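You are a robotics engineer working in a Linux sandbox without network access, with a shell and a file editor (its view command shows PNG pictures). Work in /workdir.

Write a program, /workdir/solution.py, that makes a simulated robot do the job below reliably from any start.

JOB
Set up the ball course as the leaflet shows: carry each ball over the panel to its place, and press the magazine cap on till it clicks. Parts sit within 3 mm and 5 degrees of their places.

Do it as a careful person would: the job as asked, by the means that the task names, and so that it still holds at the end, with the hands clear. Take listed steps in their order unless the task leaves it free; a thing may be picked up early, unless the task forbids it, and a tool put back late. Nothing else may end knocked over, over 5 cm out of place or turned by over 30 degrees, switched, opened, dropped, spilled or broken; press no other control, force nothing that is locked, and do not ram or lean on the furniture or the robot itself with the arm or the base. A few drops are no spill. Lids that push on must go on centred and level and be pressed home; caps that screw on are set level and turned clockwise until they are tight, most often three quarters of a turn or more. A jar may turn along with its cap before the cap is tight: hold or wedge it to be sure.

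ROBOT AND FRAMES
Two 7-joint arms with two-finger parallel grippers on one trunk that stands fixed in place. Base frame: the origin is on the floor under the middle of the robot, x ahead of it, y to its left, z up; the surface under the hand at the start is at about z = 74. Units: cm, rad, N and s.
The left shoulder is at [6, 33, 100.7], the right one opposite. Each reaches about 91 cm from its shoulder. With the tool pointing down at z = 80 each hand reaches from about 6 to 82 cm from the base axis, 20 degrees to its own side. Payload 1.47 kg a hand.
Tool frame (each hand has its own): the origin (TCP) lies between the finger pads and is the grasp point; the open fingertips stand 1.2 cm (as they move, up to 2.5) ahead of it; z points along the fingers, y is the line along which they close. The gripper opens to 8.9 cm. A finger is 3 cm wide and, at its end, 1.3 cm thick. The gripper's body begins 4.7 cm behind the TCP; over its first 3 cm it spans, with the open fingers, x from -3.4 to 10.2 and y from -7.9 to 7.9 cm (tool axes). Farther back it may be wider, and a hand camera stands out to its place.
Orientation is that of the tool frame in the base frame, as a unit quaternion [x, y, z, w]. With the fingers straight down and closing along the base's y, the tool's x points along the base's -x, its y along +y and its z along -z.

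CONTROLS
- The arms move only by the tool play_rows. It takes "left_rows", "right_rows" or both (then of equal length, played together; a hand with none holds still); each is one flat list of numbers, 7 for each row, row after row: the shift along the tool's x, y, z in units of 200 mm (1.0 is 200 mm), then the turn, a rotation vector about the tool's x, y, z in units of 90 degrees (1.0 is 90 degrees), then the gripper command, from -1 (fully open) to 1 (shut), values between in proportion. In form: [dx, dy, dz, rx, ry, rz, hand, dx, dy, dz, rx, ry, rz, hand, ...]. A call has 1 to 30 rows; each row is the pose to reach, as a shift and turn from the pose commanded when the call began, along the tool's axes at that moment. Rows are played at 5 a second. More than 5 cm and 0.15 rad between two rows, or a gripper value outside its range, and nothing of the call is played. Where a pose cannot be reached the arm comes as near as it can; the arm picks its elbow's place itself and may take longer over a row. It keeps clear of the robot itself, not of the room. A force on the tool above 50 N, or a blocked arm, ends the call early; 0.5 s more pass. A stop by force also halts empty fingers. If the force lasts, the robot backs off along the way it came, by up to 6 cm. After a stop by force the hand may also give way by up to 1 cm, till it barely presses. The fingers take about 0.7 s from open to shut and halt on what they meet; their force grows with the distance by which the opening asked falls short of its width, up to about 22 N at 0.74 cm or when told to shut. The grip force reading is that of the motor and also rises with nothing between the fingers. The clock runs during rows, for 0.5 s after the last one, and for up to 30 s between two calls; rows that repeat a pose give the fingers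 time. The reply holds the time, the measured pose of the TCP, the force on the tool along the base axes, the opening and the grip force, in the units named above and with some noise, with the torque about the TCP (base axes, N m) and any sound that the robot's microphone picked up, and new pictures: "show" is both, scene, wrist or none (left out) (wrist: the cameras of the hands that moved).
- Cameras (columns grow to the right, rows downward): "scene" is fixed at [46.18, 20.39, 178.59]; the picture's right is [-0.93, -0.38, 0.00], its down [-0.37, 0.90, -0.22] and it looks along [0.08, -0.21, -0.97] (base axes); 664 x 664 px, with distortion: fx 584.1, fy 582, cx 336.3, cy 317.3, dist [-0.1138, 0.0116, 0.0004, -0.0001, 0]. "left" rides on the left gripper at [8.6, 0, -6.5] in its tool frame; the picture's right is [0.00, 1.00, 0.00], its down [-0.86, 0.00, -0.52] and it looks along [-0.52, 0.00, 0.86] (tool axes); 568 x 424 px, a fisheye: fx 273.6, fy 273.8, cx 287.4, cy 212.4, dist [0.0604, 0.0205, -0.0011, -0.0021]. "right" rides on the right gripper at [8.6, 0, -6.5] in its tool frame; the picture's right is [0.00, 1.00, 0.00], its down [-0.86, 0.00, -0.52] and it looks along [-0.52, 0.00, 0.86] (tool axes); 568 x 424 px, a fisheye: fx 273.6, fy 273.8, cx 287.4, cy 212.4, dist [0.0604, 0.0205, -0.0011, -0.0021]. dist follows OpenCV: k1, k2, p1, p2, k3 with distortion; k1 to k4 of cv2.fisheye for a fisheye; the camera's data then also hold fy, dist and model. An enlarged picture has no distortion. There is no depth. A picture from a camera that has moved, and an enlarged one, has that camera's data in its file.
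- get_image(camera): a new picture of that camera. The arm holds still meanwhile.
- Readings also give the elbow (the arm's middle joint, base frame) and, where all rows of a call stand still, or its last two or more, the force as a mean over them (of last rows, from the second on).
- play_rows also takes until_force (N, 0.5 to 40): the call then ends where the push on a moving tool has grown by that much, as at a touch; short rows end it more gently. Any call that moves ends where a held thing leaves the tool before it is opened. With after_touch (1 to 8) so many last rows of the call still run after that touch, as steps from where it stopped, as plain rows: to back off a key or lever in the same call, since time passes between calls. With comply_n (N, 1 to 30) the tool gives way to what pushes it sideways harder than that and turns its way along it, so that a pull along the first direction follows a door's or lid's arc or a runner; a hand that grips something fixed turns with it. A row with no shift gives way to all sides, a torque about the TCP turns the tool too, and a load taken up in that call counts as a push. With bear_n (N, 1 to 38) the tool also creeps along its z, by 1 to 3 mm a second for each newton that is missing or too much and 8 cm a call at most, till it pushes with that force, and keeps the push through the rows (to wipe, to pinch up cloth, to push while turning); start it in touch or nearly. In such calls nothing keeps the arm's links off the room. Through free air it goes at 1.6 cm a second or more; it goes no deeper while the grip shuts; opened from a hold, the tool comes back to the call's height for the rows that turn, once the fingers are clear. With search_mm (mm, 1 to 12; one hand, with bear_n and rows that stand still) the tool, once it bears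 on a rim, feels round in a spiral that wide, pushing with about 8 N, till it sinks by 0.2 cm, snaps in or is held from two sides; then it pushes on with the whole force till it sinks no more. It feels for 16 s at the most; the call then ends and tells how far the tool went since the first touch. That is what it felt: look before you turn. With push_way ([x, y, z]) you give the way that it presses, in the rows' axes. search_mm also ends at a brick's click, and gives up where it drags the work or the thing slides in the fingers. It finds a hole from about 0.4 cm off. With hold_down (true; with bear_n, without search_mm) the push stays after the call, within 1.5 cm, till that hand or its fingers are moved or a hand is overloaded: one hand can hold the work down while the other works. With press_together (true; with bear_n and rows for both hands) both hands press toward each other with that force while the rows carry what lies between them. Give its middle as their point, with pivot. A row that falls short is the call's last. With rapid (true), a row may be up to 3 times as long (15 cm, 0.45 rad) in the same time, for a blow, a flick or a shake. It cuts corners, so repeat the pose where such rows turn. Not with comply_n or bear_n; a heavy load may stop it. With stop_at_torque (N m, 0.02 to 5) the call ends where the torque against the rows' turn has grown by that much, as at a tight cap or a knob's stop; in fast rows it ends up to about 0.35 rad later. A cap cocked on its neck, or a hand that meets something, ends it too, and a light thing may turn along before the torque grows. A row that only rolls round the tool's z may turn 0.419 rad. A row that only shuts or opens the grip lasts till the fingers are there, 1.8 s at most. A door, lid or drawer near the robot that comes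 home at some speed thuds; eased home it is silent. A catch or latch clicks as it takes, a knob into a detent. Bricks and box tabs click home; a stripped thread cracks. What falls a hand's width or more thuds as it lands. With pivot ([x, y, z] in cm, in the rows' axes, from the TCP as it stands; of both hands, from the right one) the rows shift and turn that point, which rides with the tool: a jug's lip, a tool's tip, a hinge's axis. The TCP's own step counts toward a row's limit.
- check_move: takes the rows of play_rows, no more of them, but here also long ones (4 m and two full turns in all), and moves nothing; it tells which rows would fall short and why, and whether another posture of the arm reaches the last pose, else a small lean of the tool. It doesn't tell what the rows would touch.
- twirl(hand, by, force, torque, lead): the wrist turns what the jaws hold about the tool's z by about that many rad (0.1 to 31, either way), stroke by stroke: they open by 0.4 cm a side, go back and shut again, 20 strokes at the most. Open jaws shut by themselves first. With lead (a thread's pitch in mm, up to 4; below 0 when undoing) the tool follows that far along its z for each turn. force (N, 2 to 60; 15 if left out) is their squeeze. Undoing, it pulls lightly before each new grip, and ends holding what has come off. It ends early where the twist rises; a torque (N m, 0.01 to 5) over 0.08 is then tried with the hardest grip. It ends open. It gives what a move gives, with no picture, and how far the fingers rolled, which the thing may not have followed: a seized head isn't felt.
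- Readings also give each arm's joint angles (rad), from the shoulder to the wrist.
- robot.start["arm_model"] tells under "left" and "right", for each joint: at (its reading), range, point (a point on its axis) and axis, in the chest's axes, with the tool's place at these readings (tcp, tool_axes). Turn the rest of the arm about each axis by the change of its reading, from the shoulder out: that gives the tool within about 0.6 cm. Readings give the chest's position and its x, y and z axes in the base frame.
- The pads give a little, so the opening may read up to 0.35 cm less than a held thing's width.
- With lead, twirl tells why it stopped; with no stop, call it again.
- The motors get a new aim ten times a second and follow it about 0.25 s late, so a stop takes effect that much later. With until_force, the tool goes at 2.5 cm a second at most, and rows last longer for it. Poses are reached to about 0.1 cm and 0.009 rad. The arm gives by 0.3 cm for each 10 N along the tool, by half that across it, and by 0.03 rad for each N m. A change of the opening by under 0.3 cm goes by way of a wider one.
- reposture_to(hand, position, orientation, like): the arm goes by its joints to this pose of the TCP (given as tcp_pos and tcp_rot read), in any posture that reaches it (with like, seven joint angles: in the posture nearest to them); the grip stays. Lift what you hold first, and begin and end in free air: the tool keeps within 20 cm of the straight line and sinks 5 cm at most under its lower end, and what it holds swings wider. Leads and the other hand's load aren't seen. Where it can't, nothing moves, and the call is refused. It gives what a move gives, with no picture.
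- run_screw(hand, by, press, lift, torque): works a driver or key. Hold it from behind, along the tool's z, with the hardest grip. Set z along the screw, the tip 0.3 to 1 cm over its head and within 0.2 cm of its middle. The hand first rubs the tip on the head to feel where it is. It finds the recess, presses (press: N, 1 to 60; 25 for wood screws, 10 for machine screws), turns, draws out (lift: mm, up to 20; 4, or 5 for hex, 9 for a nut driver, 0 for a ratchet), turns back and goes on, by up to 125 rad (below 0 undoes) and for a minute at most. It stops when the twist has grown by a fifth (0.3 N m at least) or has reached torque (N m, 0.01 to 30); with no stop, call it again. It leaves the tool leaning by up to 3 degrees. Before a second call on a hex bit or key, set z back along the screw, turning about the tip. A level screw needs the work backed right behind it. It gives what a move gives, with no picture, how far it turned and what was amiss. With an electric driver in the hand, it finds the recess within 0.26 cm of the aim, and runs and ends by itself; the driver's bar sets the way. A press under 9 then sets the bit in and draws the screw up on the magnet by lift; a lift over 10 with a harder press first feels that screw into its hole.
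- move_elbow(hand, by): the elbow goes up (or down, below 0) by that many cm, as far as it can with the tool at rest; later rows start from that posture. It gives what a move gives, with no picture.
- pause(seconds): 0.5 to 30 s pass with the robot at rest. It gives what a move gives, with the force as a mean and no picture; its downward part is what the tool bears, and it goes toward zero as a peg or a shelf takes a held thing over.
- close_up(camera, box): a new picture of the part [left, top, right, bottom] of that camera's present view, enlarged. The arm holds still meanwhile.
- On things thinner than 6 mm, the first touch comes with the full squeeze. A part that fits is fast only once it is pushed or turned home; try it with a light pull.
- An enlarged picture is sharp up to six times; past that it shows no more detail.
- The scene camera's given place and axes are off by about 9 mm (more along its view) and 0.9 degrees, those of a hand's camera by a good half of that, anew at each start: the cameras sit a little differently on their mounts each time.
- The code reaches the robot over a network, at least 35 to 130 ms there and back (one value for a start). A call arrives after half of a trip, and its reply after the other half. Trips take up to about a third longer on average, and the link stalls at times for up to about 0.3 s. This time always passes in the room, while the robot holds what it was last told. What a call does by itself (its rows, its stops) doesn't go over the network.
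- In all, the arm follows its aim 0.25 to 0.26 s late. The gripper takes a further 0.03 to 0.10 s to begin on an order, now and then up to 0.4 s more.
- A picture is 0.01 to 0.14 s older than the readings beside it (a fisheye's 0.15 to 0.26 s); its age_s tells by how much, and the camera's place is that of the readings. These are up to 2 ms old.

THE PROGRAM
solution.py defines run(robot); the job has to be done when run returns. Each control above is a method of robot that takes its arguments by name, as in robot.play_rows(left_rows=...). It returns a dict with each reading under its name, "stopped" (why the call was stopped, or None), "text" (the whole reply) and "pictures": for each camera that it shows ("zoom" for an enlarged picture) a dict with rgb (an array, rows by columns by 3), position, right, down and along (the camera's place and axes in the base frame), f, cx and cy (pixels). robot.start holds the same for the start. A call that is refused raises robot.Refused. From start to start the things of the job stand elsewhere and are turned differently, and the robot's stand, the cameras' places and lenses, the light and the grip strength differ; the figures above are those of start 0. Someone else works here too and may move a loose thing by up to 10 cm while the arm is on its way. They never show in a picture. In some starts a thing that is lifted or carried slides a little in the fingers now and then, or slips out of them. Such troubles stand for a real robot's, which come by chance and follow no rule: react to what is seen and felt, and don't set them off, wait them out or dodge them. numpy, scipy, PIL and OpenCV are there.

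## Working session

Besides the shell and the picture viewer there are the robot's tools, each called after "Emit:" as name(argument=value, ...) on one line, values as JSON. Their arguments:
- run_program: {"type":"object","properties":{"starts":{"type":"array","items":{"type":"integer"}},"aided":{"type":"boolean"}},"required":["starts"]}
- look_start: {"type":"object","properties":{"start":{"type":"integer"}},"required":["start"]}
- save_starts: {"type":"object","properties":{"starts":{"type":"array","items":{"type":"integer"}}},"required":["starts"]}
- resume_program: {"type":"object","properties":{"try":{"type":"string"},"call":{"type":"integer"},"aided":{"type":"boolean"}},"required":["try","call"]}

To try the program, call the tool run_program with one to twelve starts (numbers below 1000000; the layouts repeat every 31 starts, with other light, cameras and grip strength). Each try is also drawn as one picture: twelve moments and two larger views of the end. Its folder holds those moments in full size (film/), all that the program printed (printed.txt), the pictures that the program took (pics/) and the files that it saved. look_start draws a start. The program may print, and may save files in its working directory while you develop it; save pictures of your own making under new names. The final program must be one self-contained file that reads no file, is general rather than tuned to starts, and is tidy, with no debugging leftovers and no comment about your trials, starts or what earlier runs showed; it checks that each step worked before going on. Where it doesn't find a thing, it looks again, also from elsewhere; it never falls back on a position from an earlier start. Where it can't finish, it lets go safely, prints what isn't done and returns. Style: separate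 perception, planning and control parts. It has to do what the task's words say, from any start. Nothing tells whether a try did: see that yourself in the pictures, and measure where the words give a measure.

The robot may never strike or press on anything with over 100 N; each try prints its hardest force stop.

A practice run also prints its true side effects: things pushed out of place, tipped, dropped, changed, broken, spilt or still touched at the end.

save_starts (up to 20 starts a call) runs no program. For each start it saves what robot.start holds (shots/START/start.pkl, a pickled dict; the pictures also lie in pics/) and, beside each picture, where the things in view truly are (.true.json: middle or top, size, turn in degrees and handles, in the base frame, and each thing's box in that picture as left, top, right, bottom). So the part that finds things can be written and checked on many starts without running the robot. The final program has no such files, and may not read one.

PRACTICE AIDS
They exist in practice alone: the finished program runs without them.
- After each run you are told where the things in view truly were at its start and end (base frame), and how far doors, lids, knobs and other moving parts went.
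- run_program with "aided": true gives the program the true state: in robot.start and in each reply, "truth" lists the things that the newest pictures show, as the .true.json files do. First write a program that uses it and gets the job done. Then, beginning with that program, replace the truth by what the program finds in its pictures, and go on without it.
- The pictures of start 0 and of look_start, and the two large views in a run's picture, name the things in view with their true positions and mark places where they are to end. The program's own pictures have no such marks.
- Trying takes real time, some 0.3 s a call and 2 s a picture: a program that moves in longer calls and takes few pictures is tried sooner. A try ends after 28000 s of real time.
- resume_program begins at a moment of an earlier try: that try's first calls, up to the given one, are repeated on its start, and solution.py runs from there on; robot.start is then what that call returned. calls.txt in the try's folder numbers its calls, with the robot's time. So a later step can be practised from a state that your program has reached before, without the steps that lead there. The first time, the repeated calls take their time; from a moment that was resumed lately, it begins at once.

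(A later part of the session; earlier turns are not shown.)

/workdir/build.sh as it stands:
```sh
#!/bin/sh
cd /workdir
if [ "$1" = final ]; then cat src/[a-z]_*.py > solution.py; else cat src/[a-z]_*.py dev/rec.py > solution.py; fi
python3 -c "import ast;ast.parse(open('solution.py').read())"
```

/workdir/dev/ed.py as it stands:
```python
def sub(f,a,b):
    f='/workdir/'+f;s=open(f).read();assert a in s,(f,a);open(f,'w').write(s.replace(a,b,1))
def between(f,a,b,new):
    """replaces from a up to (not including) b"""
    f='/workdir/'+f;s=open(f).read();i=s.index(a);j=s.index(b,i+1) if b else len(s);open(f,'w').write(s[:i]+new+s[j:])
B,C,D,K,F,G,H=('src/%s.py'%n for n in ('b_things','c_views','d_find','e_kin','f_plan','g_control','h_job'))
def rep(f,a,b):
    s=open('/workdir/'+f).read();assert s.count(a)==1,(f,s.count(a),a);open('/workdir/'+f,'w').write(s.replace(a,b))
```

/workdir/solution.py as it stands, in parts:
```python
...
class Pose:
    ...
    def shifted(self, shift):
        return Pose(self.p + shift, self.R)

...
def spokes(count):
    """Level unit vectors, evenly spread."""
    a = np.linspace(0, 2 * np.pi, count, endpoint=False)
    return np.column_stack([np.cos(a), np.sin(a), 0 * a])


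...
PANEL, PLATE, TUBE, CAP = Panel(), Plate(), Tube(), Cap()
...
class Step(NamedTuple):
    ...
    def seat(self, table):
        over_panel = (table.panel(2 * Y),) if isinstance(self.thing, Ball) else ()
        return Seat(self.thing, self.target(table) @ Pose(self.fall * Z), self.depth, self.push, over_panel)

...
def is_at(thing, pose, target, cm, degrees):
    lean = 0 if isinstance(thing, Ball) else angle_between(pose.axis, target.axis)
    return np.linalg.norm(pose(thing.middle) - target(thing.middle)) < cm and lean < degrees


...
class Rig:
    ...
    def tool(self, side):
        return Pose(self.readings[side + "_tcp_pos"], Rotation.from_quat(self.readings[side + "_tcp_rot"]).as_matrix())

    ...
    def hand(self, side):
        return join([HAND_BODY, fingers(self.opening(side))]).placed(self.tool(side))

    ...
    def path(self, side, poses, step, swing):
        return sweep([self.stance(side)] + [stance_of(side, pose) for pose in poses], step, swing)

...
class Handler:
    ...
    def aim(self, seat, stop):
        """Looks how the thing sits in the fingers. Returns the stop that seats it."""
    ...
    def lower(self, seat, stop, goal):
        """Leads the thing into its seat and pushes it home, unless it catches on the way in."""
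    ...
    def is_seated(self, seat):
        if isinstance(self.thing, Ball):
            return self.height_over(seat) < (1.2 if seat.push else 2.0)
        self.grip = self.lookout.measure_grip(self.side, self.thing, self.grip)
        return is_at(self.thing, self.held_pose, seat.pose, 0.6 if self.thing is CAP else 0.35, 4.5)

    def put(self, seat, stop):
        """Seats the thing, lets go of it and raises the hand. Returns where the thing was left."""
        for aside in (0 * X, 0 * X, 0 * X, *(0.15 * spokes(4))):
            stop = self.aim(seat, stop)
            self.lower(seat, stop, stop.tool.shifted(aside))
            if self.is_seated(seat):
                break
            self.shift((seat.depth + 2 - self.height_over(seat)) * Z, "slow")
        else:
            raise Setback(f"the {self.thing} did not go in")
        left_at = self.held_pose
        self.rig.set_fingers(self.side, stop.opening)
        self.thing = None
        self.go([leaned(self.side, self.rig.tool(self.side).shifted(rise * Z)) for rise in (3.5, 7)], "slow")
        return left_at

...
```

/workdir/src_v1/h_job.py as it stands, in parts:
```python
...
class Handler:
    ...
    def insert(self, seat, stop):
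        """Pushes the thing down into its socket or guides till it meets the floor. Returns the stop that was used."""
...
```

```bash
cd /workdir/dev; cat > /tmp/e.py <<'E'
from ed import *
rep(H,'''        return is_at(self.thing, self.held_pose, seat.pose, 0.6 if self.thing is CAP else 0.35, 4.5)
''','''        return is_at(self.thing, self.held_pose, seat.pose, *((0.6, 15) if self.thing is CAP else (0.35, 4.5)))
''')
rep(H,'''        """Seats the thing, lets go of it and raises the hand. Returns where the thing was left."""
        for aside in (0 * X, 0 * X, 0 * X, *(0.15 * spokes(4))):
            stop = self.aim(seat, stop)
            self.lower(seat, stop, stop.tool.shifted(aside))
            if self.is_seated(seat):
''','''        """Seats the thing, lets go of it and raises the hand. Returns where the thing was left.

        What has clicked on is never lifted again, as it would take its carrier along.
        """
        clicks = self.rig.clicks
        for aside in (0 * X, 0 * X, 0 * X, *(0.15 * spokes(4))):
            stop = self.aim(seat, stop)
            self.lower(seat, stop, stop.tool.shifted(aside))
            if self.rig.clicks > clicks or self.is_seated(seat):
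''')
E
python3 -c "import sys;sys.path.insert(0,'.');exec(open('/tmp/e.py').read())"; cd ..; ./build.sh; echo "_ONLY=(TUBE,CAP)" >> solution.py; cat dev/flip.py >> solution.py; cat src/c_views.py src/d_find.py
```

```text
# ======================================================================================
# Perception
# ======================================================================================

class Camera:
    """What is learnt about one camera: how it sits on its mount, and how its data differ from the arm's."""

    def __init__(self, name):
        self.name = name
        self.fault = Pose()
        self.offsets = []
        self.table_colour = None

    def note(self, given, tool):
        expected = tool @ CAMERA_MOUNT
        self.offsets.append(np.r_[expected.p - given.p, rotvec(expected.R @ given.R.T)])

    def true_pose(self, given):
        if self.offsets:
            offset = np.mean(self.offsets, axis=0)
            given = Pose(given.p + offset[:3], from_rotvec(offset[3:]) @ given.R)
        return given @ self.fault


class View:
    """A picture with its camera. A hand's view also knows where its own fingers and the other hand were."""

    def __init__(self, picture, camera, tool=None, opening=OPEN, other_hand=None):
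        self.camera, self.lens, self.rgb = camera, picture, picture["rgb"]
        axes = np.column_stack([picture["right"], picture["down"], picture["along"]])
        self.given = Pose(picture["position"], Rotation.from_matrix(axes).as_matrix())
        self.smooth = cv2.GaussianBlur(self.rgb.astype(np.float32), (0, 0), 0.7)
        self.f, self.size = picture["f"], np.array(self.rgb.shape[1::-1])
        self.tool, self.opening, self.plain = tool, opening, picture.get("dist") is not None
        self.hand = None
        if tool is not None:
            camera.note(self.given, tool)
            self.hand = join([fingers(opening), box((-3, 3), (-8.7, 8.7), (-9, -4.7))]).placed(tool)
            self.screens = join([self.hand, other_hand])
        self.cache = {}

    @property
    def pose(self):
        return self.camera.true_pose(self.given)

    def project(self, points):
        """The pixels at which points of the base frame show."""
        local = self.pose.inverse()(points)
        x, y, z = local[..., 0], local[..., 1], local[..., 2]
        k = self.lens.get("dist")
        if k is not None and self.lens["model"] == "fisheye":
            r = np.hypot(x, y) + 1e-9
            t = np.arctan2(r, z)
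            scale = np.where(t < 1.25, t * np.polyval([*k[3::-1], 1], t * t), 9.0) / r
            u, v = x * scale, y * scale
        else:
            u, v = x / np.maximum(z, 1e-3), y / np.maximum(z, 1e-3)
            if k is not None:
                r2 = np.minimum(u * u + v * v, 2.0)
                scale = np.polyval([k[4], k[1], k[0], 1], r2)
                u, v = (u * scale + 2 * k[2] * u * v + k[3] * (r2 + 2 * u * u),
                        v * scale + 2 * k[3] * u * v + k[2] * (r2 + 2 * v * v))
        return np.stack([self.lens["cx"] + self.f * u, self.lens["cy"] + self.lens.get("fy", self.f) * v], -1)

    def framed(self, pixels, margin=3):
        return ((pixels > margin) & (pixels < self.size - 1 - margin)).all(-1)

    def sees(self, points):
        seen = self.framed(self.project(points))
        return seen if self.hand is None else seen & ~self.screens.hides(points, self.pose.p, grow=0.12)

    def room_mask(self):
        """1 where the picture shows the room, 0 on its border, its dark corners and the hand's own fingers."""
        mask = np.zeros(self.rgb.shape[:2], np.uint8)
        mask[1:-1, 1:-1] = 1
        if self.lens.get("model") == "fisheye":
            rows, columns = np.indices(mask.shape)
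            mask[np.hypot(columns - self.lens["cx"], rows - self.lens["cy"]) > 1.1 * self.f] = 0
        if self.hand is not None:
            for i in range(len(self.hand.centre)):
                pixels = self.project(Solids(*(field[i:i + 1] for field in self.hand)).skin(2.0))
                cv2.fillConvexPoly(mask, cv2.convexHull(np.clip(pixels, -3000, 3000).astype(np.int32)), 0)
        return cv2.erode(mask, np.ones((5, 5)))

    def slopes(self, blur):
        """The picture's change along its rows and its columns, over about that many pixels, without soft shading."""
        blur = max(1, round(blur))
        if blur not in self.cache:
            soft = cv2.GaussianBlur(self.smooth, (0, 0), 0.8 * blur) - cv2.GaussianBlur(self.smooth, (0, 0), 3 * blur)
            self.cache[blur] = [cv2.Sobel(soft, -1, *order, scale=blur / 8) for order in ((1, 0), (0, 1))]
        return self.cache[blur]

    def scale_at(self, point):
        """Pixels for each cm."""
        return self.f / np.linalg.norm(point - self.pose.p)

    @staticmethod
    def sample(image, pixels):
        pixels = np.clip(pixels, -9, 9999).astype(np.float32)
        return cv2.remap(image, pixels[..., 0], pixels[..., 1], cv2.INTER_LINEAR, borderMode=cv2.BORDER_REPLICATE)

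    def plan_view(self, frame, half, per_cm):
        """The picture's brightness laid out on the xy plane of a frame, and where that plane is in the picture."""
        x, y = (np.arange(-round(h * per_cm), round(h * per_cm) + 1) / per_cm for h in half)
        pixels = self.project(frame(np.stack(np.meshgrid(x, y, [0], indexing="ij"), -1)[:, :, 0]))
        blur = max(0.3, 0.4 * self.scale_at(frame.p) / per_cm)
        return self.sample(cv2.GaussianBlur(self.smooth.mean(-1), (0, 0), blur), pixels), self.framed(pixels)


class Matches(NamedTuple):
    """Edge points of a model (in its own frame) and the picture's edges that were found for them."""
    view: View
    point: np.ndarray
    pixel: np.ndarray
    normal: np.ndarray
    tolerance: float
    sought: int


def visible_edges(thing, pose, view, blockers=None):
    """The thing's edge points that the view shows, with their pixels and the edges' normals there."""
    eye = pose.inverse()(view.pose.p)
    edges = thing.outline(eye)
    edges = edges.where(view.sees(pose(edges.point)))
    if thing.cover is not None:
        edges = edges.where(~thing.cover.hides(edges.point, eye))
    if blockers is not None:
        edges = edges.where(~blockers.hides(pose(edges.point), view.pose.p))
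    pixel, ahead, outside = (view.project(pose(edges.point + 0.01 * way)) for way in (0, edges.tangent, edges.outward))
    normal = unit(ahead - pixel)[:, ::-1] * [1, -1]
    return edges, pixel, normal * np.where(((outside - pixel) * normal).sum(1) < 0, -1, 1)[:, None]


def slide_to_edges(thing, pose, views, blockers, slack, axes=(X, Y)):
    """Shifts the pose along two axes, by up to `slack` cm, till the pictures' edges lie best on the thing's.

    Returns how strong they are there, and the pose.
    """
    step = np.clip(3 / min(view.scale_at(pose.p) for view in views), 0.08, 0.22)
    steps = step * np.arange(-round(slack / step), round(slack / step) + 1)
    shifts = np.array(list(itertools.product(steps, steps))) @ np.array(axes)
    votes, voters = -1e-6 * np.linalg.norm(shifts, axis=1), 20
    for view in views:
        edges, pixel, normal = visible_edges(thing, pose, view, blockers)
        if len(pixel):
            few = slice(None, None, 1 + len(pixel) // 70)
            pixels = view.project(pose(edges.point[few])[:, None] + shifts)
            du, dv = (view.sample(slope, pixels) for slope in view.slopes(0.64 * step * view.scale_at(pose.p)))
            nu, nv, change = normal[few, 0, None, None], normal[few, 1, None, None], edges.change[few, None]
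            across, along = nu * du + nv * dv, nu * dv - nv * du
            strength = np.where(change.any(-1), (across * change).sum(-1) - abs((along * change).sum(-1)),
                                np.linalg.norm(across, axis=-1) - np.linalg.norm(along, axis=-1))
            votes, voters = votes + np.tanh(np.maximum(strength, 0) / 5).sum(0), voters + len(strength)
    return votes.max() / voters, pose.shifted(shifts[votes.argmax()])


def match_edges(thing, pose, view, reach, blockers=None):
    """Seeks each visible edge point of the thing in the picture, up to `reach` cm across its edge."""
    edges, pixel, normal = visible_edges(thing, pose, view, blockers)
    if not len(pixel):
        return Matches(view, edges.point, pixel, normal, 1.0, 0)
    span, along = max(2, round(reach * view.scale_at(pose.p))), normal[:, ::-1] * [1, -1]
    steps = np.arange(-span - 5, span + 5.1, 0.5)
    across = pixel[:, None] + steps[:, None] * normal[:, None]
    before, middle, after = (view.sample(view.smooth, across + s * along[:, None]) for s in (-1.5, 0, 1.5))
    profile = (before + middle + after) / 3
    slope, steps = profile[:, 2:] - profile[:, :-2], steps[1:-1]
    signed = np.einsum("nsc,nc->ns", slope, edges.change)
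    strength = np.where(edges.change.any(1)[:, None], np.maximum(signed, 0), np.linalg.norm(slope, axis=-1))
    crosswise = np.linalg.norm(after - before, axis=-1)[:, 1:-1] / 3

    inner = strength[:, 1:-1]
    peak = (inner >= strength[:, :-2]) & (inner > strength[:, 2:]) & (abs(steps[1:-1]) <= span)
    peak &= inner > np.maximum(3, 1.3 * cv2.blur(strength, (21, 1))[:, 1:-1])
    peak &= crosswise[:, 1:-1] < 0.6 * np.linalg.norm(slope, axis=-1)[:, 1:-1]
    merit = peak * np.sqrt(inner) * np.exp(-(steps[1:-1] / span) ** 2)
    best, row = merit.argmax(1) + 1, np.arange(len(pixel))
    a, b, c = (strength[row, best + i] for i in (-1, 0, 1))
    shift = steps[best] + 0.25 * (a - c) / np.minimum(a - 2 * b + c, -1e-6)
    found = peak.any(1)
    return Matches(view, edges.point[found], (pixel + shift[:, None] * normal)[found], normal[found],
                   max(0.5, span / 5), len(pixel))


def edge_errors(matches, pose):
    return ((matches.view.project(pose(matches.point)) - matches.pixel) * matches.normal).sum(1)


class Spread(NamedTuple):
    """How far a pose may be off: cm along and degrees about three axes."""
    shift: tuple
    swing: tuple
    axes: np.ndarray = np.eye(3)

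    def stiffness(self):
        reaches = self.shift, np.radians(self.swing)
        return block_diag(*(self.axes / np.square(reach) @ self.axes.T for reach in reaches))


ON_LEVEL = Spread((1, 1, 0.001), (0.01, 0.01, 10))
STANDING = Spread((1, 1, 0.01), (0.25, 0.25, 10))
FREE = Spread((1, 1, 1), (5, 5, 5))
ON_MOUNT = Spread((0.7, 0.7, 0.7), (0.9, 0.9, 0.9))


def adjust(all_matches, pose, stiffness, cameras=(), rounds=4):
    """Moves the pose, and the given cameras on their mounts, till the matched edges meet."""
    start, count = pose, 6 * (1 + len(cameras))
    stiffness = block_diag(stiffness, *[ON_MOUNT.stiffness()] * len(cameras))
    for _ in range(rounds):
        moved = [np.r_[pose.p - start.p, rotvec(pose.R @ start.R.T)]]
        moved += [np.r_[c.fault.p, rotvec(c.fault.R)] for c in cameras]
        normal_matrix, gradient = stiffness, stiffness @ np.concatenate(moved)
        for m in all_matches:
            points, eye = pose(m.point), m.view.pose
            pixels = m.view.project(points + 0.01 * np.vstack([np.zeros(3), np.eye(3)])[:, None])
            error = ((pixels[0] - m.pixel) * m.normal).sum(1) / m.tolerance
            pull = ((pixels[1:] - pixels[0]) * m.normal).sum(-1).T / (0.01 * m.tolerance)
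            jacobian = np.zeros((len(points), count))
            jacobian[:, :6] = np.hstack([pull, np.cross(points - pose.p, pull)])
            if m.view.camera in cameras:
                i = 6 + 6 * cameras.index(m.view.camera)
                jacobian[:, i:i + 6] = -np.hstack([pull @ eye.R, np.cross(points - eye.p, pull) @ eye.R])
            weighted = jacobian.T / (1 + error ** 2)
            normal_matrix, gradient = normal_matrix + weighted @ jacobian, gradient + weighted @ error
        step = -np.linalg.solve(normal_matrix, gradient).reshape(-1, 6)
        pose = Pose(pose.p + step[0, :3], from_rotvec(step[0, 3:]) @ pose.R)
        for camera, s in zip(cameras, step[1:]):
            camera.fault = camera.fault @ Pose(s[:3], from_rotvec(s[3:]))
    return pose


def fit(thing, pose, views, spread=FREE, reaches=(0.5, 0.3, 0.15, 0.08), blockers=None):
    """Refines a pose on the thing's edges. Returns it with the share of the edge points that it explains."""
    spin = pose.R[:, thing.round_about]
    stiffness = spread.stiffness() + block_diag(np.zeros((3, 3)), 1e6 * spin @ spin.T)
    for reach in reaches:
        matches = [match_edges(thing, pose, view, reach, blockers) for view in views]
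        pose = adjust(matches, pose, stiffness)
    tolerance = 0.04 if len(views) == 1 else 0.07
    explained = sum((abs(edge_errors(m, pose)) < max(1.0, tolerance * m.view.scale_at(pose.p))).sum() for m in matches)
    return pose, explained / max(sum(m.sought for m in matches), 25)


def rough_panel(views):
    """Finds the panel to within a few cm by its stripes. Returns its pose and the share of it that shows stripes."""
    per_cm, best = 3, (None, 0.0)
    for yaw in range(-40, 41, 8):
        frame = Pose((55, 0, TABLE + Panel.TOP), turn(Z, yaw))
        stripes = 0
        for view in views:
            grey, framed = view.plan_view(frame, (40, 55), per_cm)
            grey = np.log(grey + 10)
            wave = (grey - cv2.blur(grey, (2 * per_cm, 1))) * np.exp(1j * np.pi * np.arange(grey.shape[1]) / per_cm)
            energy = np.hypot(*(cv2.GaussianBlur(part, (0, 0), 1.5 * per_cm) for part in (wave.real, wave.imag)))
            stripes = np.maximum(stripes, ramp(energy, 0.03, 0.12) * framed)
        share = cv2.blur(stripes, (34 * per_cm + 1, 16 * per_cm + 1))
        i, j = np.unravel_index(share.argmax(), share.shape)
        if share[i, j] > best[1]:
            best = Pose(frame((i / per_cm - 40, j / per_cm - 55, -Panel.TOP)), frame.R), float(share[i, j])
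    return best


def panel_in_view(view, guess):
    """The panel's pose as one uncalibrated view shows it, and how well the edges fit."""
    per_cm, slack, best = 5, 7, (-1.0, guess)
    x, y = np.meshgrid(*(np.arange(-h * per_cm, h * per_cm + 1) / per_cm for h in (10, 20)), indexing="ij")
    template = cv2.GaussianBlur(PANEL.brightness(x, y).astype(np.float32), (0, 0), 1.2)
    for yaw in np.arange(-9, 9.1, 1.5):
        frame = Pose(guess((0, 0, Panel.TOP)), guess.R @ turn(Z, yaw))
        grey, _ = view.plan_view(frame, (10 + slack, 20 + slack), per_cm)
        _, score, _, (j, i) = cv2.minMaxLoc(cv2.matchTemplate(grey, template, cv2.TM_CCOEFF_NORMED))
        if score > best[0]:
            best = score, Pose(frame((i / per_cm - slack, j / per_cm - slack, -Panel.TOP)), frame.R)
    trials = [fit(PANEL, best[1] @ Pose(slip * Y), [view], Spread((1, 1, 1), (1, 1, 3)), (0.6, 0.4, 0.25, 0.15, 0.08))
              for slip in (0, -2, 2)]
    return max(trials, key=lambda trial: trial[1])


def calibrate(views, guess):
    """Finds the panel's pose and each camera's place on its mount from views of the panel.

    Returns the pose and the views that agree with it.
    """
    matches = []
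    for view in views:
        pose, share = panel_in_view(view, guess)
        if share > 0.45:
            matches.append(match_edges(PANEL, pose, view, 0.08))
    cameras = list({m.view.camera: None for m in matches})
    pose, stiffness = guess, ON_LEVEL._replace(shift=(5, 5, 0.001)).stiffness()
    for tolerance in (30, 8, 2):
        pose = adjust([m._replace(tolerance=tolerance) for m in matches], pose, stiffness, cameras)
    pose = adjust([match_edges(PANEL, pose, m.view, 0.08) for m in matches], pose, stiffness, cameras)
    return pose, [m.view for m in matches if np.median(abs(edge_errors(m, pose))) < 1.0]



# The hue, its width and the least saturation of each strong colour.
HUES = {"red": (2, 14, 0.5), "orange": (27, 11, 0.55), "yellow": (53, 15, 0.35), "green": (136, 30, 0.4),
        "azure": (203, 12, 0.2), "blue": (224, 11, 0.38)}
COLOURS = (*HUES, "black", "white", "grey", "beige")


def colour_fits(image, table_colour):
    """For each of the colours, a map of how well each pixel fits it when judged against the table."""
    hue, saturation, value = cv2.split(cv2.cvtColor(image / np.float32(table_colour), cv2.COLOR_RGB2HSV))
    bright = min(1.2, 240 / table_colour.max())
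    lit, neutral = ramp(value, 0.2, 0.35), 1 - ramp(saturation, 0.15, 0.3)
    hues = [(1 - ramp(abs(wrap(hue - middle)), 0.6 * width, 1.2 * width)) * ramp(saturation, 0.6 * least, 1.2 * least)
            for middle, width, least in HUES.values()]
    black = 1 - ramp(value, 0.3, 0.45)
    white = ramp(value, 0.22 + 0.7 * bright, bright + 0.03)
    grey = ramp(value, 0.3, 0.45) * (1 - ramp(value, 0.8, 0.95))
    beige = (1 - ramp(abs(hue - 42), 15, 30)) * ramp(saturation, 0.04, 0.1)
    beige *= ramp(value, 0.4, 0.55) * (1 - ramp(value, 1.0, 1.1))
    return [*(fits * lit for fits in hues), black, white * neutral, grey * neutral, beige * neutral]


def colour_maps(view, panel):
    """For each pixel of the view: how well it fits each colour, and lastly whether it shows the room."""
    if "colours" not in view.cache:
        points = panel(grid(np.arange(-20, 21, 1.5), np.arange(-45, 41, 1.5), [0]))
        points = points[PANEL.solids.placed(panel).distance(points) > 2]
        points = points[view.sees(points)]
        if len(points) > 250 or view.camera.table_colour is None:
            view.camera.table_colour = np.median(view.sample(view.smooth, view.project(points)[None])[0], axis=0)
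        room = view.room_mask()
        maps = [*colour_fits(view.smooth, view.camera.table_colour), room]
        view.cache["colours"] = (255 * np.stack(maps, -1) * room[..., None]).astype(np.uint8)
    return view.cache["colours"]


def colours_at(views, panel, points):
    """The mean fit of each colour at the points, over the views that show them."""
    total = np.zeros((*points.shape[:-1], len(COLOURS) + 1), np.float32)
    for view in views:
        u, v = np.moveaxis(np.clip(view.project(points).round(), 0, view.size - 1).astype(int), -1, 0)
        total += colour_maps(view, panel)[v, u]
    return total[..., :-1] / np.maximum(total[..., -1:], 255 * min(2, len(views)))


class Sighting(NamedTuple):
    """A fitted pose, with the share of the thing's edges that show there and how well its colours agree."""
    pose: Pose
    edges: float
    colours: float

    @property
    def score(self):
        return self.edges * max(self.colours, 0.1) ** 0.5

    @property
    def plausible(self):
        """Good enough where the thing is expected."""
        return self.edges > 0.45 or self.edges > 0.25 and self.colours > 0.6

    @property
    def sure(self):
        """Good enough where it is not."""
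        enough = (0.5, 0.25), (0.4, 0.5), (0.25, 0.7)
        return any(self.edges > edges and self.colours > colours for edges, colours in enough)


class Table:
    """Where everything was last seen. A thing in a hand, or one that is lost, has no entry."""

    def __init__(self, panel, poses=()):
        self.panel, self.poses = panel, {PANEL: panel, **dict(poses)}

    def solids(self, without=()):
        return join(thing.solids.placed(pose) for thing, pose in self.poses.items() if thing not in without)

    def with_thing(self, thing, pose):
        return Table(self.panel, {**self.poses, thing: pose})

    def levels(self, point):
        """The heights at which a part may rest there: several near a rack's edge, or if a rack is not known."""
        levels = [0.0]
        for carrier in (PANEL, PARTS_RACK, BALL_RACK):
            half = carrier.BASE.half[0]
            outside = (abs(self.poses[carrier].inverse()(point)) - half)[:2].max() if carrier in self.poses else 0.0
            if outside < -1.0:
                return [2 * half[2]]
            if outside < 1.0:
                levels.append(2 * half[2])
        return levels

    def crowded(self, thing, pose):
        """Tells whether the thing would stick deep in another one."""
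        return self.solids(without=[thing]).distance(pose(thing.solids.centre)).min() < -0.1

    def shows(self, thing, view):
        """Tells whether enough of the thing's edges would be in the view to miss it there."""
        pose = self.poses[thing]
        edges = visible_edges(thing, pose, view, self.solids(without=[thing, TUBE]))[0]
        return len(edges.point) > 0.6 * len(thing.outline(pose.inverse()(view.pose.p)).point)

    def examine(self, thing, guesses, views, slack, spread=ON_LEVEL, axes=(X, Y), reaches=None):
        """Fits the thing near the best of some poses, and tells how well its edges and colours show there."""
        blockers = self.solids(without=[thing, TUBE])
        trials = [slide_to_edges(thing, pose, views, blockers, slack, axes) for pose in guesses]
        reaches = reaches or (thing.reaches if all(view.plain for view in views) else (0.15, 0.12, 0.1, 0.08))
        pose, edges = fit(thing, max(trials, key=lambda trial: trial[0])[1], views, spread, reaches, blockers)
        colours = sum(weight * colours_at(views, self.panel, pose(points))[:, COLOURS.index(colour)].mean()
                      for colour, weight, points in thing.marks)
        return Sighting(pose, float(edges), float(colours))

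    def examine_held(self, thing, grip, views):
        """Like examine, for a thing between the fingers of the first view's hand.

        It may have slid along the pads and swung about their middle.
        """
        tool, pads = views[0].tool, Pose(tip_reach(views[0].opening) / 2 * Z)
        spread = Spread((0.5, 0.05, 0.5), (0.4, 4, 0.4), tool.R)
        kept = self.examine(thing, [tool @ grip], views, 0, spread)
        swings = (0,) if isinstance(thing, Ball) else (0, -3, 3, -6, 6, -10, 10, -14, 14, -19, 19, -25, 25)
        guesses = [tool @ pads @ Pose(R=turn(Y, swing)) @ pads.inverse() @ grip for swing in swings]
        slid = self.examine(thing, guesses, views, 1.3, spread, tool.R.T[::2])
        if max(kept.edges, slid.edges) < 0.65:
            farther = [guess.shifted(way * tool.axis) for guess in guesses for way in (-2.4, 2.4)]
            slid_far = self.examine(thing, farther, views, 1.3, spread, tool.R.T[::2])
            slid = slid_far if slid_far.edges > slid.edges else slid
        return slid if slid.edges > max(kept.edges + 0.1, 0.4) else kept

    def colour_of(self, view, points):
        """Tells black and red from a ball that is neither."""
        fits = dict(zip(COLOURS, colours_at([view], self.panel, points).mean(0)))
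        return "red" if fits["red"] > 0.4 else "black" if fits["black"] > 0.5 else "white"


def is_lying(thing, pose):
    return not isinstance(thing, Ball) and abs(pose.axis[2]) < 0.7


def is_reversed(cap, view):
    """Tells whether a close view shows the cap's hollow where its pose would have its top, or the other way round."""
    top_expected = cap.inverse()(view.pose.p)[2] > CAP.middle[2]
    rim = match_edges(CapRim(), cap @ Cap.UPSIDE_DOWN if top_expected else cap, view, 0.08)
    return len(rim.point) > 0.4 * rim.sought if top_expected else len(rim.point) < 0.1 * rim.sought


def propped(thing, pose):
    """Poses like this one, but with a side or an end of the thing resting on something."""
    lying = is_lying(thing, pose)
    if thing is PLATE:
        hinges = [turn(Z, yaw) @ pose.R[:, 0] for yaw in range(0, 180, 45 if lying else 180)]
    else:
        hinges = [unit(np.cross(pose.axis, Z))] if lying else []
    middle = Pose(pose(thing.middle))
    poses = [middle @ Pose(R=turn(hinge, pitch)) @ middle.inverse() @ pose
             for hinge in hinges for pitch in range(-40, 41, 8)]
    return [p.shifted((lowest(pose, [thing.solids]) - lowest(p, [thing.solids])) * Z) for p in poses]


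class Search:
    """Seeks things in a patch of the table: first by their colours, level by level, then by their edges."""
    STEP = 0.5

    def __init__(self, table, views, middle, half):
        self.table, self.views, self.layers = table, views, {}
        x, y = (m + np.arange(-h, h + 0.01, self.STEP) for m, h in zip(middle, half))
        self.floor = grid(x, y, [TABLE]).reshape(len(x), len(y), 3)
        self.on_panel = self.covered_by(PANEL.BASE.placed(table.panel))

    def covered_by(self, solids):
        return solids.distance(self.floor.reshape(-1, 3) + 0.25 * Z).reshape(self.floor.shape[:2]) < 0

    def open_floor(self):
        """Where a part can lie: in front of the wall, and not in the leaflet or the binder."""
        free = self.floor[..., 0] < 95
        for thing in {LEAFLET, BINDER} & set(self.table.poses):
            free &= ~self.covered_by(box(*np.transpose(thing.solids.bounds())).placed(self.table.poses[thing]))
        return free

    def layer(self, height):
        """The colours that the views show at that height over the patch."""
        level = round(max(height, 0) / self.STEP)
        if level not in self.layers:
            colours = colours_at(self.views, self.table.panel, self.floor + level * self.STEP * Z)
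            self.layers[level] = np.ascontiguousarray(np.moveaxis(colours, -1, 0))
        return self.layers[level]

    def colour_score(self, thing, rest):
        """For each place in the patch, how well the thing's marks agree with the colours if it rests there."""
        total, (rows, columns) = np.zeros(self.floor.shape[:2], np.float32), self.floor.shape[:2]
        for colour, weight, points in thing.marks:
            for x, y, z in rest(points):
                i, j = round(x / self.STEP), round(y / self.STEP)
                source = self.layer(z)[COLOURS.index(colour), max(i, 0):max(rows + i, 0), max(j, 0):max(columns + j, 0)]
                total[max(-i, 0):, max(-j, 0):][:source.shape[0], :source.shape[1]] += weight / len(points) * source
        return total

    def guesses(self, thing, rests):
        """For a few places where the colours speak for the thing, the poses among these rests that suit them best."""
        scores = np.array([self.colour_score(thing, rest) * ~self.on_panel for rest in rests])
        if thing in PARTS and self.on_panel.any():
            scores += [self.colour_score(thing, rest.shifted(Panel.TOP * Z)) * self.on_panel for rest in rests]
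        best, places = scores.max(0) * (self.open_floor() if thing in PARTS else 1), []
        tops = np.argwhere((best >= cv2.dilate(best, np.ones((9, 9)))) & (best > max(0.1, 0.3 * best.max())))
        for i, j in sorted(tops, key=lambda at: -best[tuple(at)])[:30]:
            window = np.s_[max(i - 4, 0):i + 5, max(j - 4, 0):j + 5]
            nearby, floor = scores[(..., *window)].reshape(len(rests), -1), self.floor[window].reshape(-1, 3)
            poses = [rests[k].shifted(floor[nearby[k].argmax()]) for k in np.argsort(-nearby.max(1))[:thing.trials]]
            if thing in PARTS:
                poses = [pose.shifted(level * Z) for pose in poses for level in self.table.levels(pose(thing.middle))]
            if len(places) < 5 and not all(self.table.crowded(thing, pose) for pose in poses):
                places.append(poses)
        return places

    def sight(self, thing, poses):
        """Fits the thing near the best of the poses. With views enough, a part may also lean or sit a little higher."""
        level = self.table.examine(thing, poses, self.views, 2.42 if len(poses) < 6 else 1.54)
        if thing not in PARTS or len(self.views) < 3 or level.edges < 0.15:
            return level
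        guesses = [level.pose, *propped(thing, level.pose)]
        free = self.table.examine(thing, guesses, self.views, 0.66, FREE, reaches=(0.9, 0.6, *thing.reaches))
        rise = lowest(free.pose, [thing.solids]) - lowest(level.pose, [thing.solids])
        best = free if free.edges > 1.2 * level.edges and -0.3 < rise < 1.0 else level
        if thing is PLATE and is_lying(thing, best.pose):
            flipped = self.table.examine(thing, [best.pose @ Plate.UPSIDE_DOWN], self.views, 0)
            return flipped if flipped.colours > best.colours else best
        return best

    def find(self, thing, hints=()):
        """The thing's pose, or None where it does not show well enough. Hints are poses to try first."""
        best = None
        seeds = (poses for rests in thing.rests for poses in self.guesses(thing, rests))
        for poses in itertools.chain(([hint] for hint in hints), seeds):
            sighting = self.sight(thing, poses)
            if sighting.sure and (best is None or sighting.score > best.score):
                best = sighting
            if best and best.edges > 0.6 and best.colours > 0.35:
                break
        return best and best.pose
```

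Emit:
run_program(starts=[108,143,147,149,151,153], aided=true)

```text
start 108: the program ran to its end; ended at 317 s after 169 calls; force stops 0; side effects: none; picture: runs/030_start108/film.png
truly, at the start (base frame, cm): magazine tube middle [79.5, 5.1, 80.1], turned 67.0 degrees; tall ball stand middle [50.3, 43.4, 79.4], turned -131.0 degrees; short ball stand middle [43.7, 20.9, 75.5], turned 53.0 degrees; hurdle plate middle [52.5, 4.8, 79.0], turned -81.0 degrees; practice ball middle [46.0, -26.4, 75.9], turned 153.0 degrees; practice ball middle [55.5, -12.1, 75.9], turned -22.0 degrees; practice ball middle [78.0, -11.2, 75.9], turned 150.0 degrees; practice ball middle [46.9, -16.6, 75.9], turned -73.0 degrees; practice ball middle [47.6, -5.8, 75.9], turned -168.0 degrees; magazine cap middle [60.8, 31.5, 74.9], turned 40.0 degrees; parts rack middle [51.4, 11.7, 75.3], turned -81.0 degrees; ball rack middle [61.5, -23.5, 74.5], turned -90.0 degrees
truly, at the end (base frame, cm): magazine tube middle [65.5, 16.6, 83.7], turned 66.0 degrees; tall ball stand middle [50.3, 43.4, 79.4], turned -131.0 degrees; short ball stand middle [43.7, 20.9, 75.5], turned 53.0 degrees; hurdle plate middle [52.5, 4.8, 79.0], turned -81.0 degrees; practice ball middle [46.0, -26.4, 75.9], turned 153.0 degrees; practice ball middle [55.5, -12.1, 75.9], turned -22.0 degrees; practice ball middle [78.0, -11.2, 75.9], turned 150.0 degrees; practice ball middle [46.9, -16.6, 75.9], turned -73.0 degrees; practice ball middle [47.6, -5.8, 75.9], turned -168.0 degrees; magazine cap middle [65.5, 16.6, 89.9], turned -9.0 degrees
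Setback: laid down.
Setback: the cap lies the other way round.
The ball course is set up.
real 505 cpu 108

start 143: the program ran to its end; ended at 387 s after 201 calls; force stops 0; side effects: none; picture: runs/030_start143/film.png
truly, at the start (base frame, cm): magazine tube middle [64.3, 31.0, 80.1], turned -156.0 degrees; tall ball stand middle [65.1, 18.3, 79.4], turned -97.0 degrees; short ball stand middle [33.8, 8.8, 77.4], turned 177.0 degrees; hurdle plate middle [42.0, 14.5, 79.0], turned -104.0 degrees; practice ball middle [42.4, -10.7, 75.9], turned 159.0 degrees; practice ball middle [34.3, -18.8, 75.9], turned 130.0 degrees; practice ball middle [59.4, -37.6, 75.9], turned -160.0 degrees; practice ball middle [45.6, -37.3, 75.9], turned -81.0 degrees; practice ball middle [66.2, 1.6, 75.9], turned -151.0 degrees; magazine cap middle [48.8, 43.1, 74.9], turned 117.0 degrees; ball rack middle [51.5, -23.5, 74.5], turned -90.0 degrees; parts rack middle [43.7, 21.3, 75.3], turned -104.0 degrees; ring binder middle [77.5, -52.0, 89.9], turned -90.0 degrees
truly, at the end (base frame, cm): magazine tube middle [55.5, 16.5, 83.7], turned -176.0 degrees; tall ball stand middle [65.1, 18.3, 79.4], turned -97.0 degrees; short ball stand middle [33.8, 8.8, 77.4], turned 177.0 degrees; hurdle plate middle [42.0, 14.5, 79.0], turned -104.0 degrees; practice ball middle [42.4, -10.7, 75.9], turned 159.0 degrees; practice ball middle [34.3, -18.8, 75.9], turned 130.0 degrees; practice ball middle [59.4, -37.6, 75.9], turned -160.0 degrees; practice ball middle [45.6, -37.3, 75.9], turned -81.0 degrees; practice ball middle [66.2, 1.6, 75.9], turned -151.0 degrees; magazine cap middle [55.5, 16.5, 89.9], turned -2.0 degrees; parts rack middle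 [43.7, 21.3, 75.3], turned -104.0 degrees
Setback: laid down.
Setback: laid down.
Setback: the cap lies the other way round.
The ball course is set up.
real 556 cpu 138

start 147: the program ran to its end; ended at 308 s after 168 calls; force stops 0; side effects: none; picture: runs/030_start147/film.png
truly, at the start (base frame, cm): magazine tube middle [54.2, 46.9, 80.1], turned 17.0 degrees; tall ball stand middle [74.0, 28.3, 79.4], turned -46.0 degrees; short ball stand middle [44.3, 41.3, 77.4], turned 93.0 degrees; hurdle plate middle [46.9, 16.8, 79.0], turned -90.0 degrees; practice ball middle [69.8, -29.0, 75.9], turned -165.0 degrees; practice ball middle [48.6, 5.0, 75.9], turned -137.0 degrees; practice ball middle [50.9, -33.2, 75.9], turned 100.0 degrees; practice ball middle [46.3, -16.3, 75.9], turned 115.0 degrees; practice ball middle [55.4, 7.2, 75.9], turned -161.0 degrees; magazine cap middle [62.9, 40.1, 74.9], turned -136.0 degrees; parts rack middle [46.9, 23.8, 75.3], turned -90.0 degrees; ball rack middle [61.5, -18.5, 74.5], turned -90.0 degrees
truly, at the end (base frame, cm): magazine tube middle [65.5, 21.5, 83.7], turned -13.0 degrees; tall ball stand middle [74.0, 28.3, 79.4], turned -46.0 degrees; short ball stand middle [44.3, 41.3, 77.4], turned 93.0 degrees; hurdle plate middle [46.9, 16.8, 79.0], turned -90.0 degrees; practice ball middle [69.8, -29.0, 75.9], turned -165.0 degrees; practice ball middle [48.6, 5.0, 75.9], turned -137.0 degrees; practice ball middle [50.9, -33.2, 75.9], turned 100.0 degrees; practice ball middle [46.3, -16.3, 75.9], turned 115.0 degrees; practice ball middle [55.4, 7.2, 75.9], turned -161.0 degrees; magazine cap middle [65.5, 21.5, 89.9], turned 149.0 degrees
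Setback: laid down.
Setback: the cap lies the other way round.
The ball course is set up.
real 475 cpu 114

start 149: the program ran to its end; ended at 399 s after 193 calls; force stops 0; side effects: none; picture: runs/030_start149/film.png
truly, at the start (base frame, cm): magazine tube middle [61.4, 35.7, 80.1], turned -121.0 degrees; tall ball stand middle [75.0, 15.7, 79.4], turned 57.0 degrees; short ball stand middle [48.7, -7.5, 77.4], turned -87.0 degrees; hurdle plate middle [53.0, 9.8, 79.0], turned -84.0 degrees; practice ball middle [47.8, -26.3, 75.9], turned 153.0 degrees; practice ball middle [79.5, -28.1, 75.9], turned -65.0 degrees; practice ball middle [48.3, -15.6, 75.9], turned -114.0 degrees; practice ball middle [46.6, -33.0, 75.9], turned -21.0 degrees; practice ball middle [71.2, -40.0, 75.9], turned 167.0 degrees; magazine cap middle [79.2, -2.8, 74.9], turned -178.0 degrees; parts rack middle [52.3, 16.8, 75.3], turned -84.0 degrees; ball rack middle [61.5, -28.5, 74.5], turned -90.0 degrees
truly, at the end (base frame, cm): magazine tube middle [65.5, 11.5, 83.7], turned -141.0 degrees; tall ball stand middle [75.0, 15.7, 79.4], turned 57.0 degrees; short ball stand middle [48.7, -7.5, 77.4], turned -87.0 degrees; hurdle plate middle [53.0, 9.8, 79.0], turned -84.0 degrees; practice ball middle [47.8, -26.3, 75.9], turned 153.0 degrees; practice ball middle [79.5, -28.1, 75.9], turned -65.0 degrees; practice ball middle [48.3, -15.6, 75.9], turned -114.0 degrees; practice ball middle [46.6, -33.0, 75.9], turned -21.0 degrees; practice ball middle [71.2, -40.0, 75.9], turned 167.0 degrees; magazine cap middle [82.9, 5.1, 74.9], turned 166.0 degrees
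Setback: laid down.
Setback: laid down.
Setback: no hand can take the cap to its place.
Setback: no hand can take the cap to its place.
Setback: no hand can take the cap to its place.
Setback: no hand can take the cap to its place.
Not in place: cap
real 642 cpu 218

start 151: the program ran to its end; ended at 300 s after 167 calls; force stops 0; side effects: none; picture: runs/030_start151/film.png
truly, at the start (base frame, cm): magazine tube middle [55.9, 28.0, 80.1], turned -161.0 degrees; tall ball stand middle [66.2, 27.9, 79.4], turned 48.0 degrees; short ball stand middle [67.0, 19.5, 75.5], turned 93.0 degrees; hurdle plate middle [42.9, 7.5, 79.0], turned -90.0 degrees; practice ball middle [71.8, -18.1, 75.9], turned -78.0 degrees; practice ball middle [68.3, -9.4, 75.9], turned -167.0 degrees; practice ball middle [43.9, -8.7, 75.9], turned -71.0 degrees; practice ball middle [37.4, -10.6, 75.9], turned -115.0 degrees; practice ball middle [58.9, -34.8, 75.9], turned 18.0 degrees; magazine cap middle [49.6, 42.2, 74.9], turned 131.0 degrees; ball rack middle [51.5, -23.5, 74.5], turned -90.0 degrees; parts rack middle [43.0, 14.5, 75.3], turned -90.0 degrees
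truly, at the end (base frame, cm): magazine tube middle [55.5, 16.5, 83.7], turned -171.0 degrees; tall ball stand middle [66.2, 27.9, 79.4], turned 48.0 degrees; short ball stand middle [67.0, 19.5, 75.5], turned 93.0 degrees; hurdle plate middle [42.9, 7.5, 79.0], turned -90.0 degrees; practice ball middle [71.8, -18.1, 75.9], turned -78.0 degrees; practice ball middle [68.3, -9.4, 75.9], turned -167.0 degrees; practice ball middle [43.9, -8.7, 75.9], turned -71.0 degrees; practice ball middle [37.4, -10.6, 75.9], turned -115.0 degrees; practice ball middle [58.9, -34.8, 75.9], turned 18.0 degrees; magazine cap middle [55.5, 16.5, 89.9], turned 61.0 degrees
Setback: laid down.
Setback: the cap lies the other way round.
The ball course is set up.
real 474 cpu 111

start 153: the program ran to its end; ended at 302 s after 166 calls; force stops 0; side effects: none; picture: runs/030_start153/film.png
truly, at the start (base frame, cm): magazine tube middle [66.7, 17.7, 80.1], turned 19.0 degrees; tall ball stand middle [40.9, 2.4, 79.4], turned -167.0 degrees; short ball stand middle [31.6, 31.6, 77.4], turned 64.0 degrees; hurdle plate middle [33.0, 6.7, 79.0], turned -84.0 degrees; practice ball middle [46.8, -40.1, 75.9], turned 153.0 degrees; practice ball middle [40.0, -5.0, 75.9], turned -135.0 degrees; practice ball middle [66.4, -23.2, 75.9], turned 179.0 degrees; practice ball middle [59.2, -24.7, 75.9], turned 117.0 degrees; practice ball middle [35.1, -12.1, 75.9], turned 125.0 degrees; magazine cap middle [50.1, 34.3, 74.9], turned 167.0 degrees; parts rack middle [32.2, 13.7, 75.3], turned -84.0 degrees; ball rack middle [46.5, -28.5, 74.5], turned -90.0 degrees
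truly, at the end (base frame, cm): magazine tube middle [50.4, 11.5, 83.7], turned -2.0 degrees; tall ball stand middle [40.9, 2.4, 79.4], turned -167.0 degrees; short ball stand middle [31.6, 31.6, 77.4], turned 64.0 degrees; hurdle plate middle [33.0, 6.7, 79.0], turned -84.0 degrees; practice ball middle [46.8, -40.1, 75.9], turned 153.0 degrees; practice ball middle [40.0, -5.0, 75.9], turned -135.0 degrees; practice ball middle [66.4, -23.2, 75.9], turned 179.0 degrees; practice ball middle [59.2, -24.7, 75.9], turned 117.0 degrees; practice ball middle [35.1, -12.1, 75.9], turned 125.0 degrees; magazine cap middle [50.4, 11.5, 89.9], turned 131.0 degrees; ball rack middle [46.5, -28.5, 74.5], turned -90.0 degrees
Setback: laid down.
Setback: the cap lies the other way round.
The ball course is set up.
real 449 cpu 109
```

```bash
cd /workdir; ./build.sh; echo "_ONLY=_DROP=(PLATE,)" >> solution.py; cat dev/lay.py >> solution.py
```

```text
(no output)
```

Emit:
run_program(starts=[141,143,147,153], aided=true)

```text
start 141: the program ran to its end; ended at 212 s after 110 calls; force stops 0; side effects: none; picture: runs/031_start141/film.png
truly, at the start (base frame, cm): magazine tube middle [60.5, 39.0, 80.1], turned -169.0 degrees; tall ball stand middle [38.2, 33.6, 79.4], turned -175.0 degrees; short ball stand middle [56.5, 24.1, 77.4], turned -146.0 degrees; hurdle plate middle [26.3, 18.5, 79.0], turned -100.0 degrees; practice ball middle [42.5, -4.6, 75.9], turned -117.0 degrees; practice ball middle [32.6, 1.5, 75.9], turned -95.0 degrees; practice ball middle [56.0, 3.7, 75.9], turned 96.0 degrees; practice ball middle [38.9, -24.5, 75.9], turned -141.0 degrees; practice ball middle [29.4, -27.6, 75.9], turned -98.0 degrees; magazine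 cap middle [49.3, 46.2, 74.9], turned -49.0 degrees; parts rack middle [27.5, 25.4, 75.3], turned -100.0 degrees; ball rack middle [41.5, -13.5, 74.5], turned -90.0 degrees; leaflet middle [74.9, 10.2, 87.3], turned -88.0 degrees
truly, at the end (base frame, cm): magazine tube middle [60.5, 39.0, 80.1], turned -169.0 degrees; tall ball stand middle [38.2, 33.6, 79.4], turned -175.0 degrees; short ball stand middle [56.5, 24.1, 77.4], turned -146.0 degrees; hurdle plate middle [45.5, 15.0, 81.2], turned -180.0 degrees; practice ball middle [42.5, -4.6, 75.9], turned -117.0 degrees; practice ball middle [32.6, 1.5, 75.9], turned -95.0 degrees; practice ball middle [56.0, 3.7, 75.9], turned 96.0 degrees; practice ball middle [38.9, -24.5, 75.9], turned -141.0 degrees; practice ball middle [29.4, -27.6, 75.9], turned -98.0 degrees; magazine cap middle [49.3, 46.2, 74.9], turned -49.0 degrees; parts rack middle [27.5, 25.4, 75.3], turned -100.0 degrees; ring binder middle [67.5, -42.0, 89.9], turned -90.0 degrees
Setback: laid down.
The ball course is set up.
real 261 cpu 79

start 143: the program ran to its end; ended at 208 s after 115 calls; force stops 0; side effects: none; picture: runs/031_start143/film.png
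truly, at the start (base frame, cm): magazine tube middle [64.3, 31.0, 80.1], turned -156.0 degrees; tall ball stand middle [65.1, 18.3, 79.4], turned -97.0 degrees; short ball stand middle [33.8, 8.8, 77.4], turned 177.0 degrees; hurdle plate middle [42.0, 14.5, 79.0], turned -104.0 degrees; practice ball middle [42.4, -10.7, 75.9], turned 159.0 degrees; practice ball middle [34.3, -18.8, 75.9], turned 130.0 degrees; practice ball middle [59.4, -37.6, 75.9], turned -160.0 degrees; practice ball middle [45.6, -37.3, 75.9], turned -81.0 degrees; practice ball middle [66.2, 1.6, 75.9], turned -151.0 degrees; magazine cap middle [48.8, 43.1, 74.9], turned 117.0 degrees; ball rack middle [51.5, -23.5, 74.5], turned -90.0 degrees; parts rack middle [43.7, 21.3, 75.3], turned -104.0 degrees; ring binder middle [77.5, -52.0, 89.9], turned -90.0 degrees
truly, at the end (base frame, cm): magazine tube middle [64.3, 31.0, 80.1], turned -156.0 degrees; tall ball stand middle [65.1, 18.3, 79.4], turned -97.0 degrees; short ball stand middle [33.8, 8.8, 77.4], turned 177.0 degrees; hurdle plate middle [55.6, 5.0, 81.2], turned 180.0 degrees; practice ball middle [42.4, -10.7, 75.9], turned 159.0 degrees; practice ball middle [34.3, -18.8, 75.9], turned 130.0 degrees; practice ball middle [59.4, -37.6, 75.9], turned -160.0 degrees; practice ball middle [45.6, -37.3, 75.9], turned -81.0 degrees; practice ball middle [66.2, 1.6, 75.9], turned -151.0 degrees; magazine cap middle [48.8, 43.1, 74.9], turned 117.0 degrees
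Setback: the arm fell short of a pose.
The ball course is set up.
real 298 cpu 96

start 147: the program ran to its end; ended at 210 s after 116 calls; force stops 0; side effects: none; picture: runs/031_start147/film.png
truly, at the start (base frame, cm): magazine tube middle [54.2, 46.9, 80.1], turned 17.0 degrees; tall ball stand middle [74.0, 28.3, 79.4], turned -46.0 degrees; short ball stand middle [44.3, 41.3, 77.4], turned 93.0 degrees; hurdle plate middle [46.9, 16.8, 79.0], turned -90.0 degrees; practice ball middle [69.8, -29.0, 75.9], turned -165.0 degrees; practice ball middle [48.6, 5.0, 75.9], turned -137.0 degrees; practice ball middle [50.9, -33.2, 75.9], turned 100.0 degrees; practice ball middle [46.3, -16.3, 75.9], turned 115.0 degrees; practice ball middle [55.4, 7.2, 75.9], turned -161.0 degrees; magazine cap middle [62.9, 40.1, 74.9], turned -136.0 degrees; parts rack middle [46.9, 23.8, 75.3], turned -90.0 degrees; ball rack middle [61.5, -18.5, 74.5], turned -90.0 degrees
truly, at the end (base frame, cm): magazine tube middle [54.2, 46.9, 80.1], turned 17.0 degrees; tall ball stand middle [74.0, 28.3, 79.4], turned -46.0 degrees; short ball stand middle [44.3, 41.3, 77.4], turned 93.0 degrees; hurdle plate middle [65.6, 10.0, 81.2], turned 0.0 degrees; practice ball middle [69.8, -29.0, 75.9], turned -165.0 degrees; practice ball middle [48.6, 5.0, 75.9], turned -137.0 degrees; practice ball middle [50.9, -33.2, 75.9], turned 100.0 degrees; practice ball middle [46.3, -16.3, 75.9], turned 115.0 degrees; practice ball middle [55.4, 7.2, 75.9], turned -161.0 degrees; magazine cap middle [62.9, 40.1, 74.9], turned -136.0 degrees
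Setback: the arm fell short of a pose.
The ball course is set up.
real 304 cpu 103

start 153: the program ran to its end; ended at 212 s after 111 calls; force stops 0; side effects: none; picture: runs/031_start153/film.png
truly, at the start (base frame, cm): magazine tube middle [66.7, 17.7, 80.1], turned 19.0 degrees; tall ball stand middle [40.9, 2.4, 79.4], turned -167.0 degrees; short ball stand middle [31.6, 31.6, 77.4], turned 64.0 degrees; hurdle plate middle [33.0, 6.7, 79.0], turned -84.0 degrees; practice ball middle [46.8, -40.1, 75.9], turned 153.0 degrees; practice ball middle [40.0, -5.0, 75.9], turned -135.0 degrees; practice ball middle [66.4, -23.2, 75.9], turned 179.0 degrees; practice ball middle [59.2, -24.7, 75.9], turned 117.0 degrees; practice ball middle [35.1, -12.1, 75.9], turned 125.0 degrees; magazine cap middle [50.1, 34.3, 74.9], turned 167.0 degrees; parts rack middle [32.2, 13.7, 75.3], turned -84.0 degrees; ball rack middle [46.5, -28.5, 74.5], turned -90.0 degrees
truly, at the end (base frame, cm): 
Setback: laid down.
The ball course is set up.
real 305 cpu 109
```

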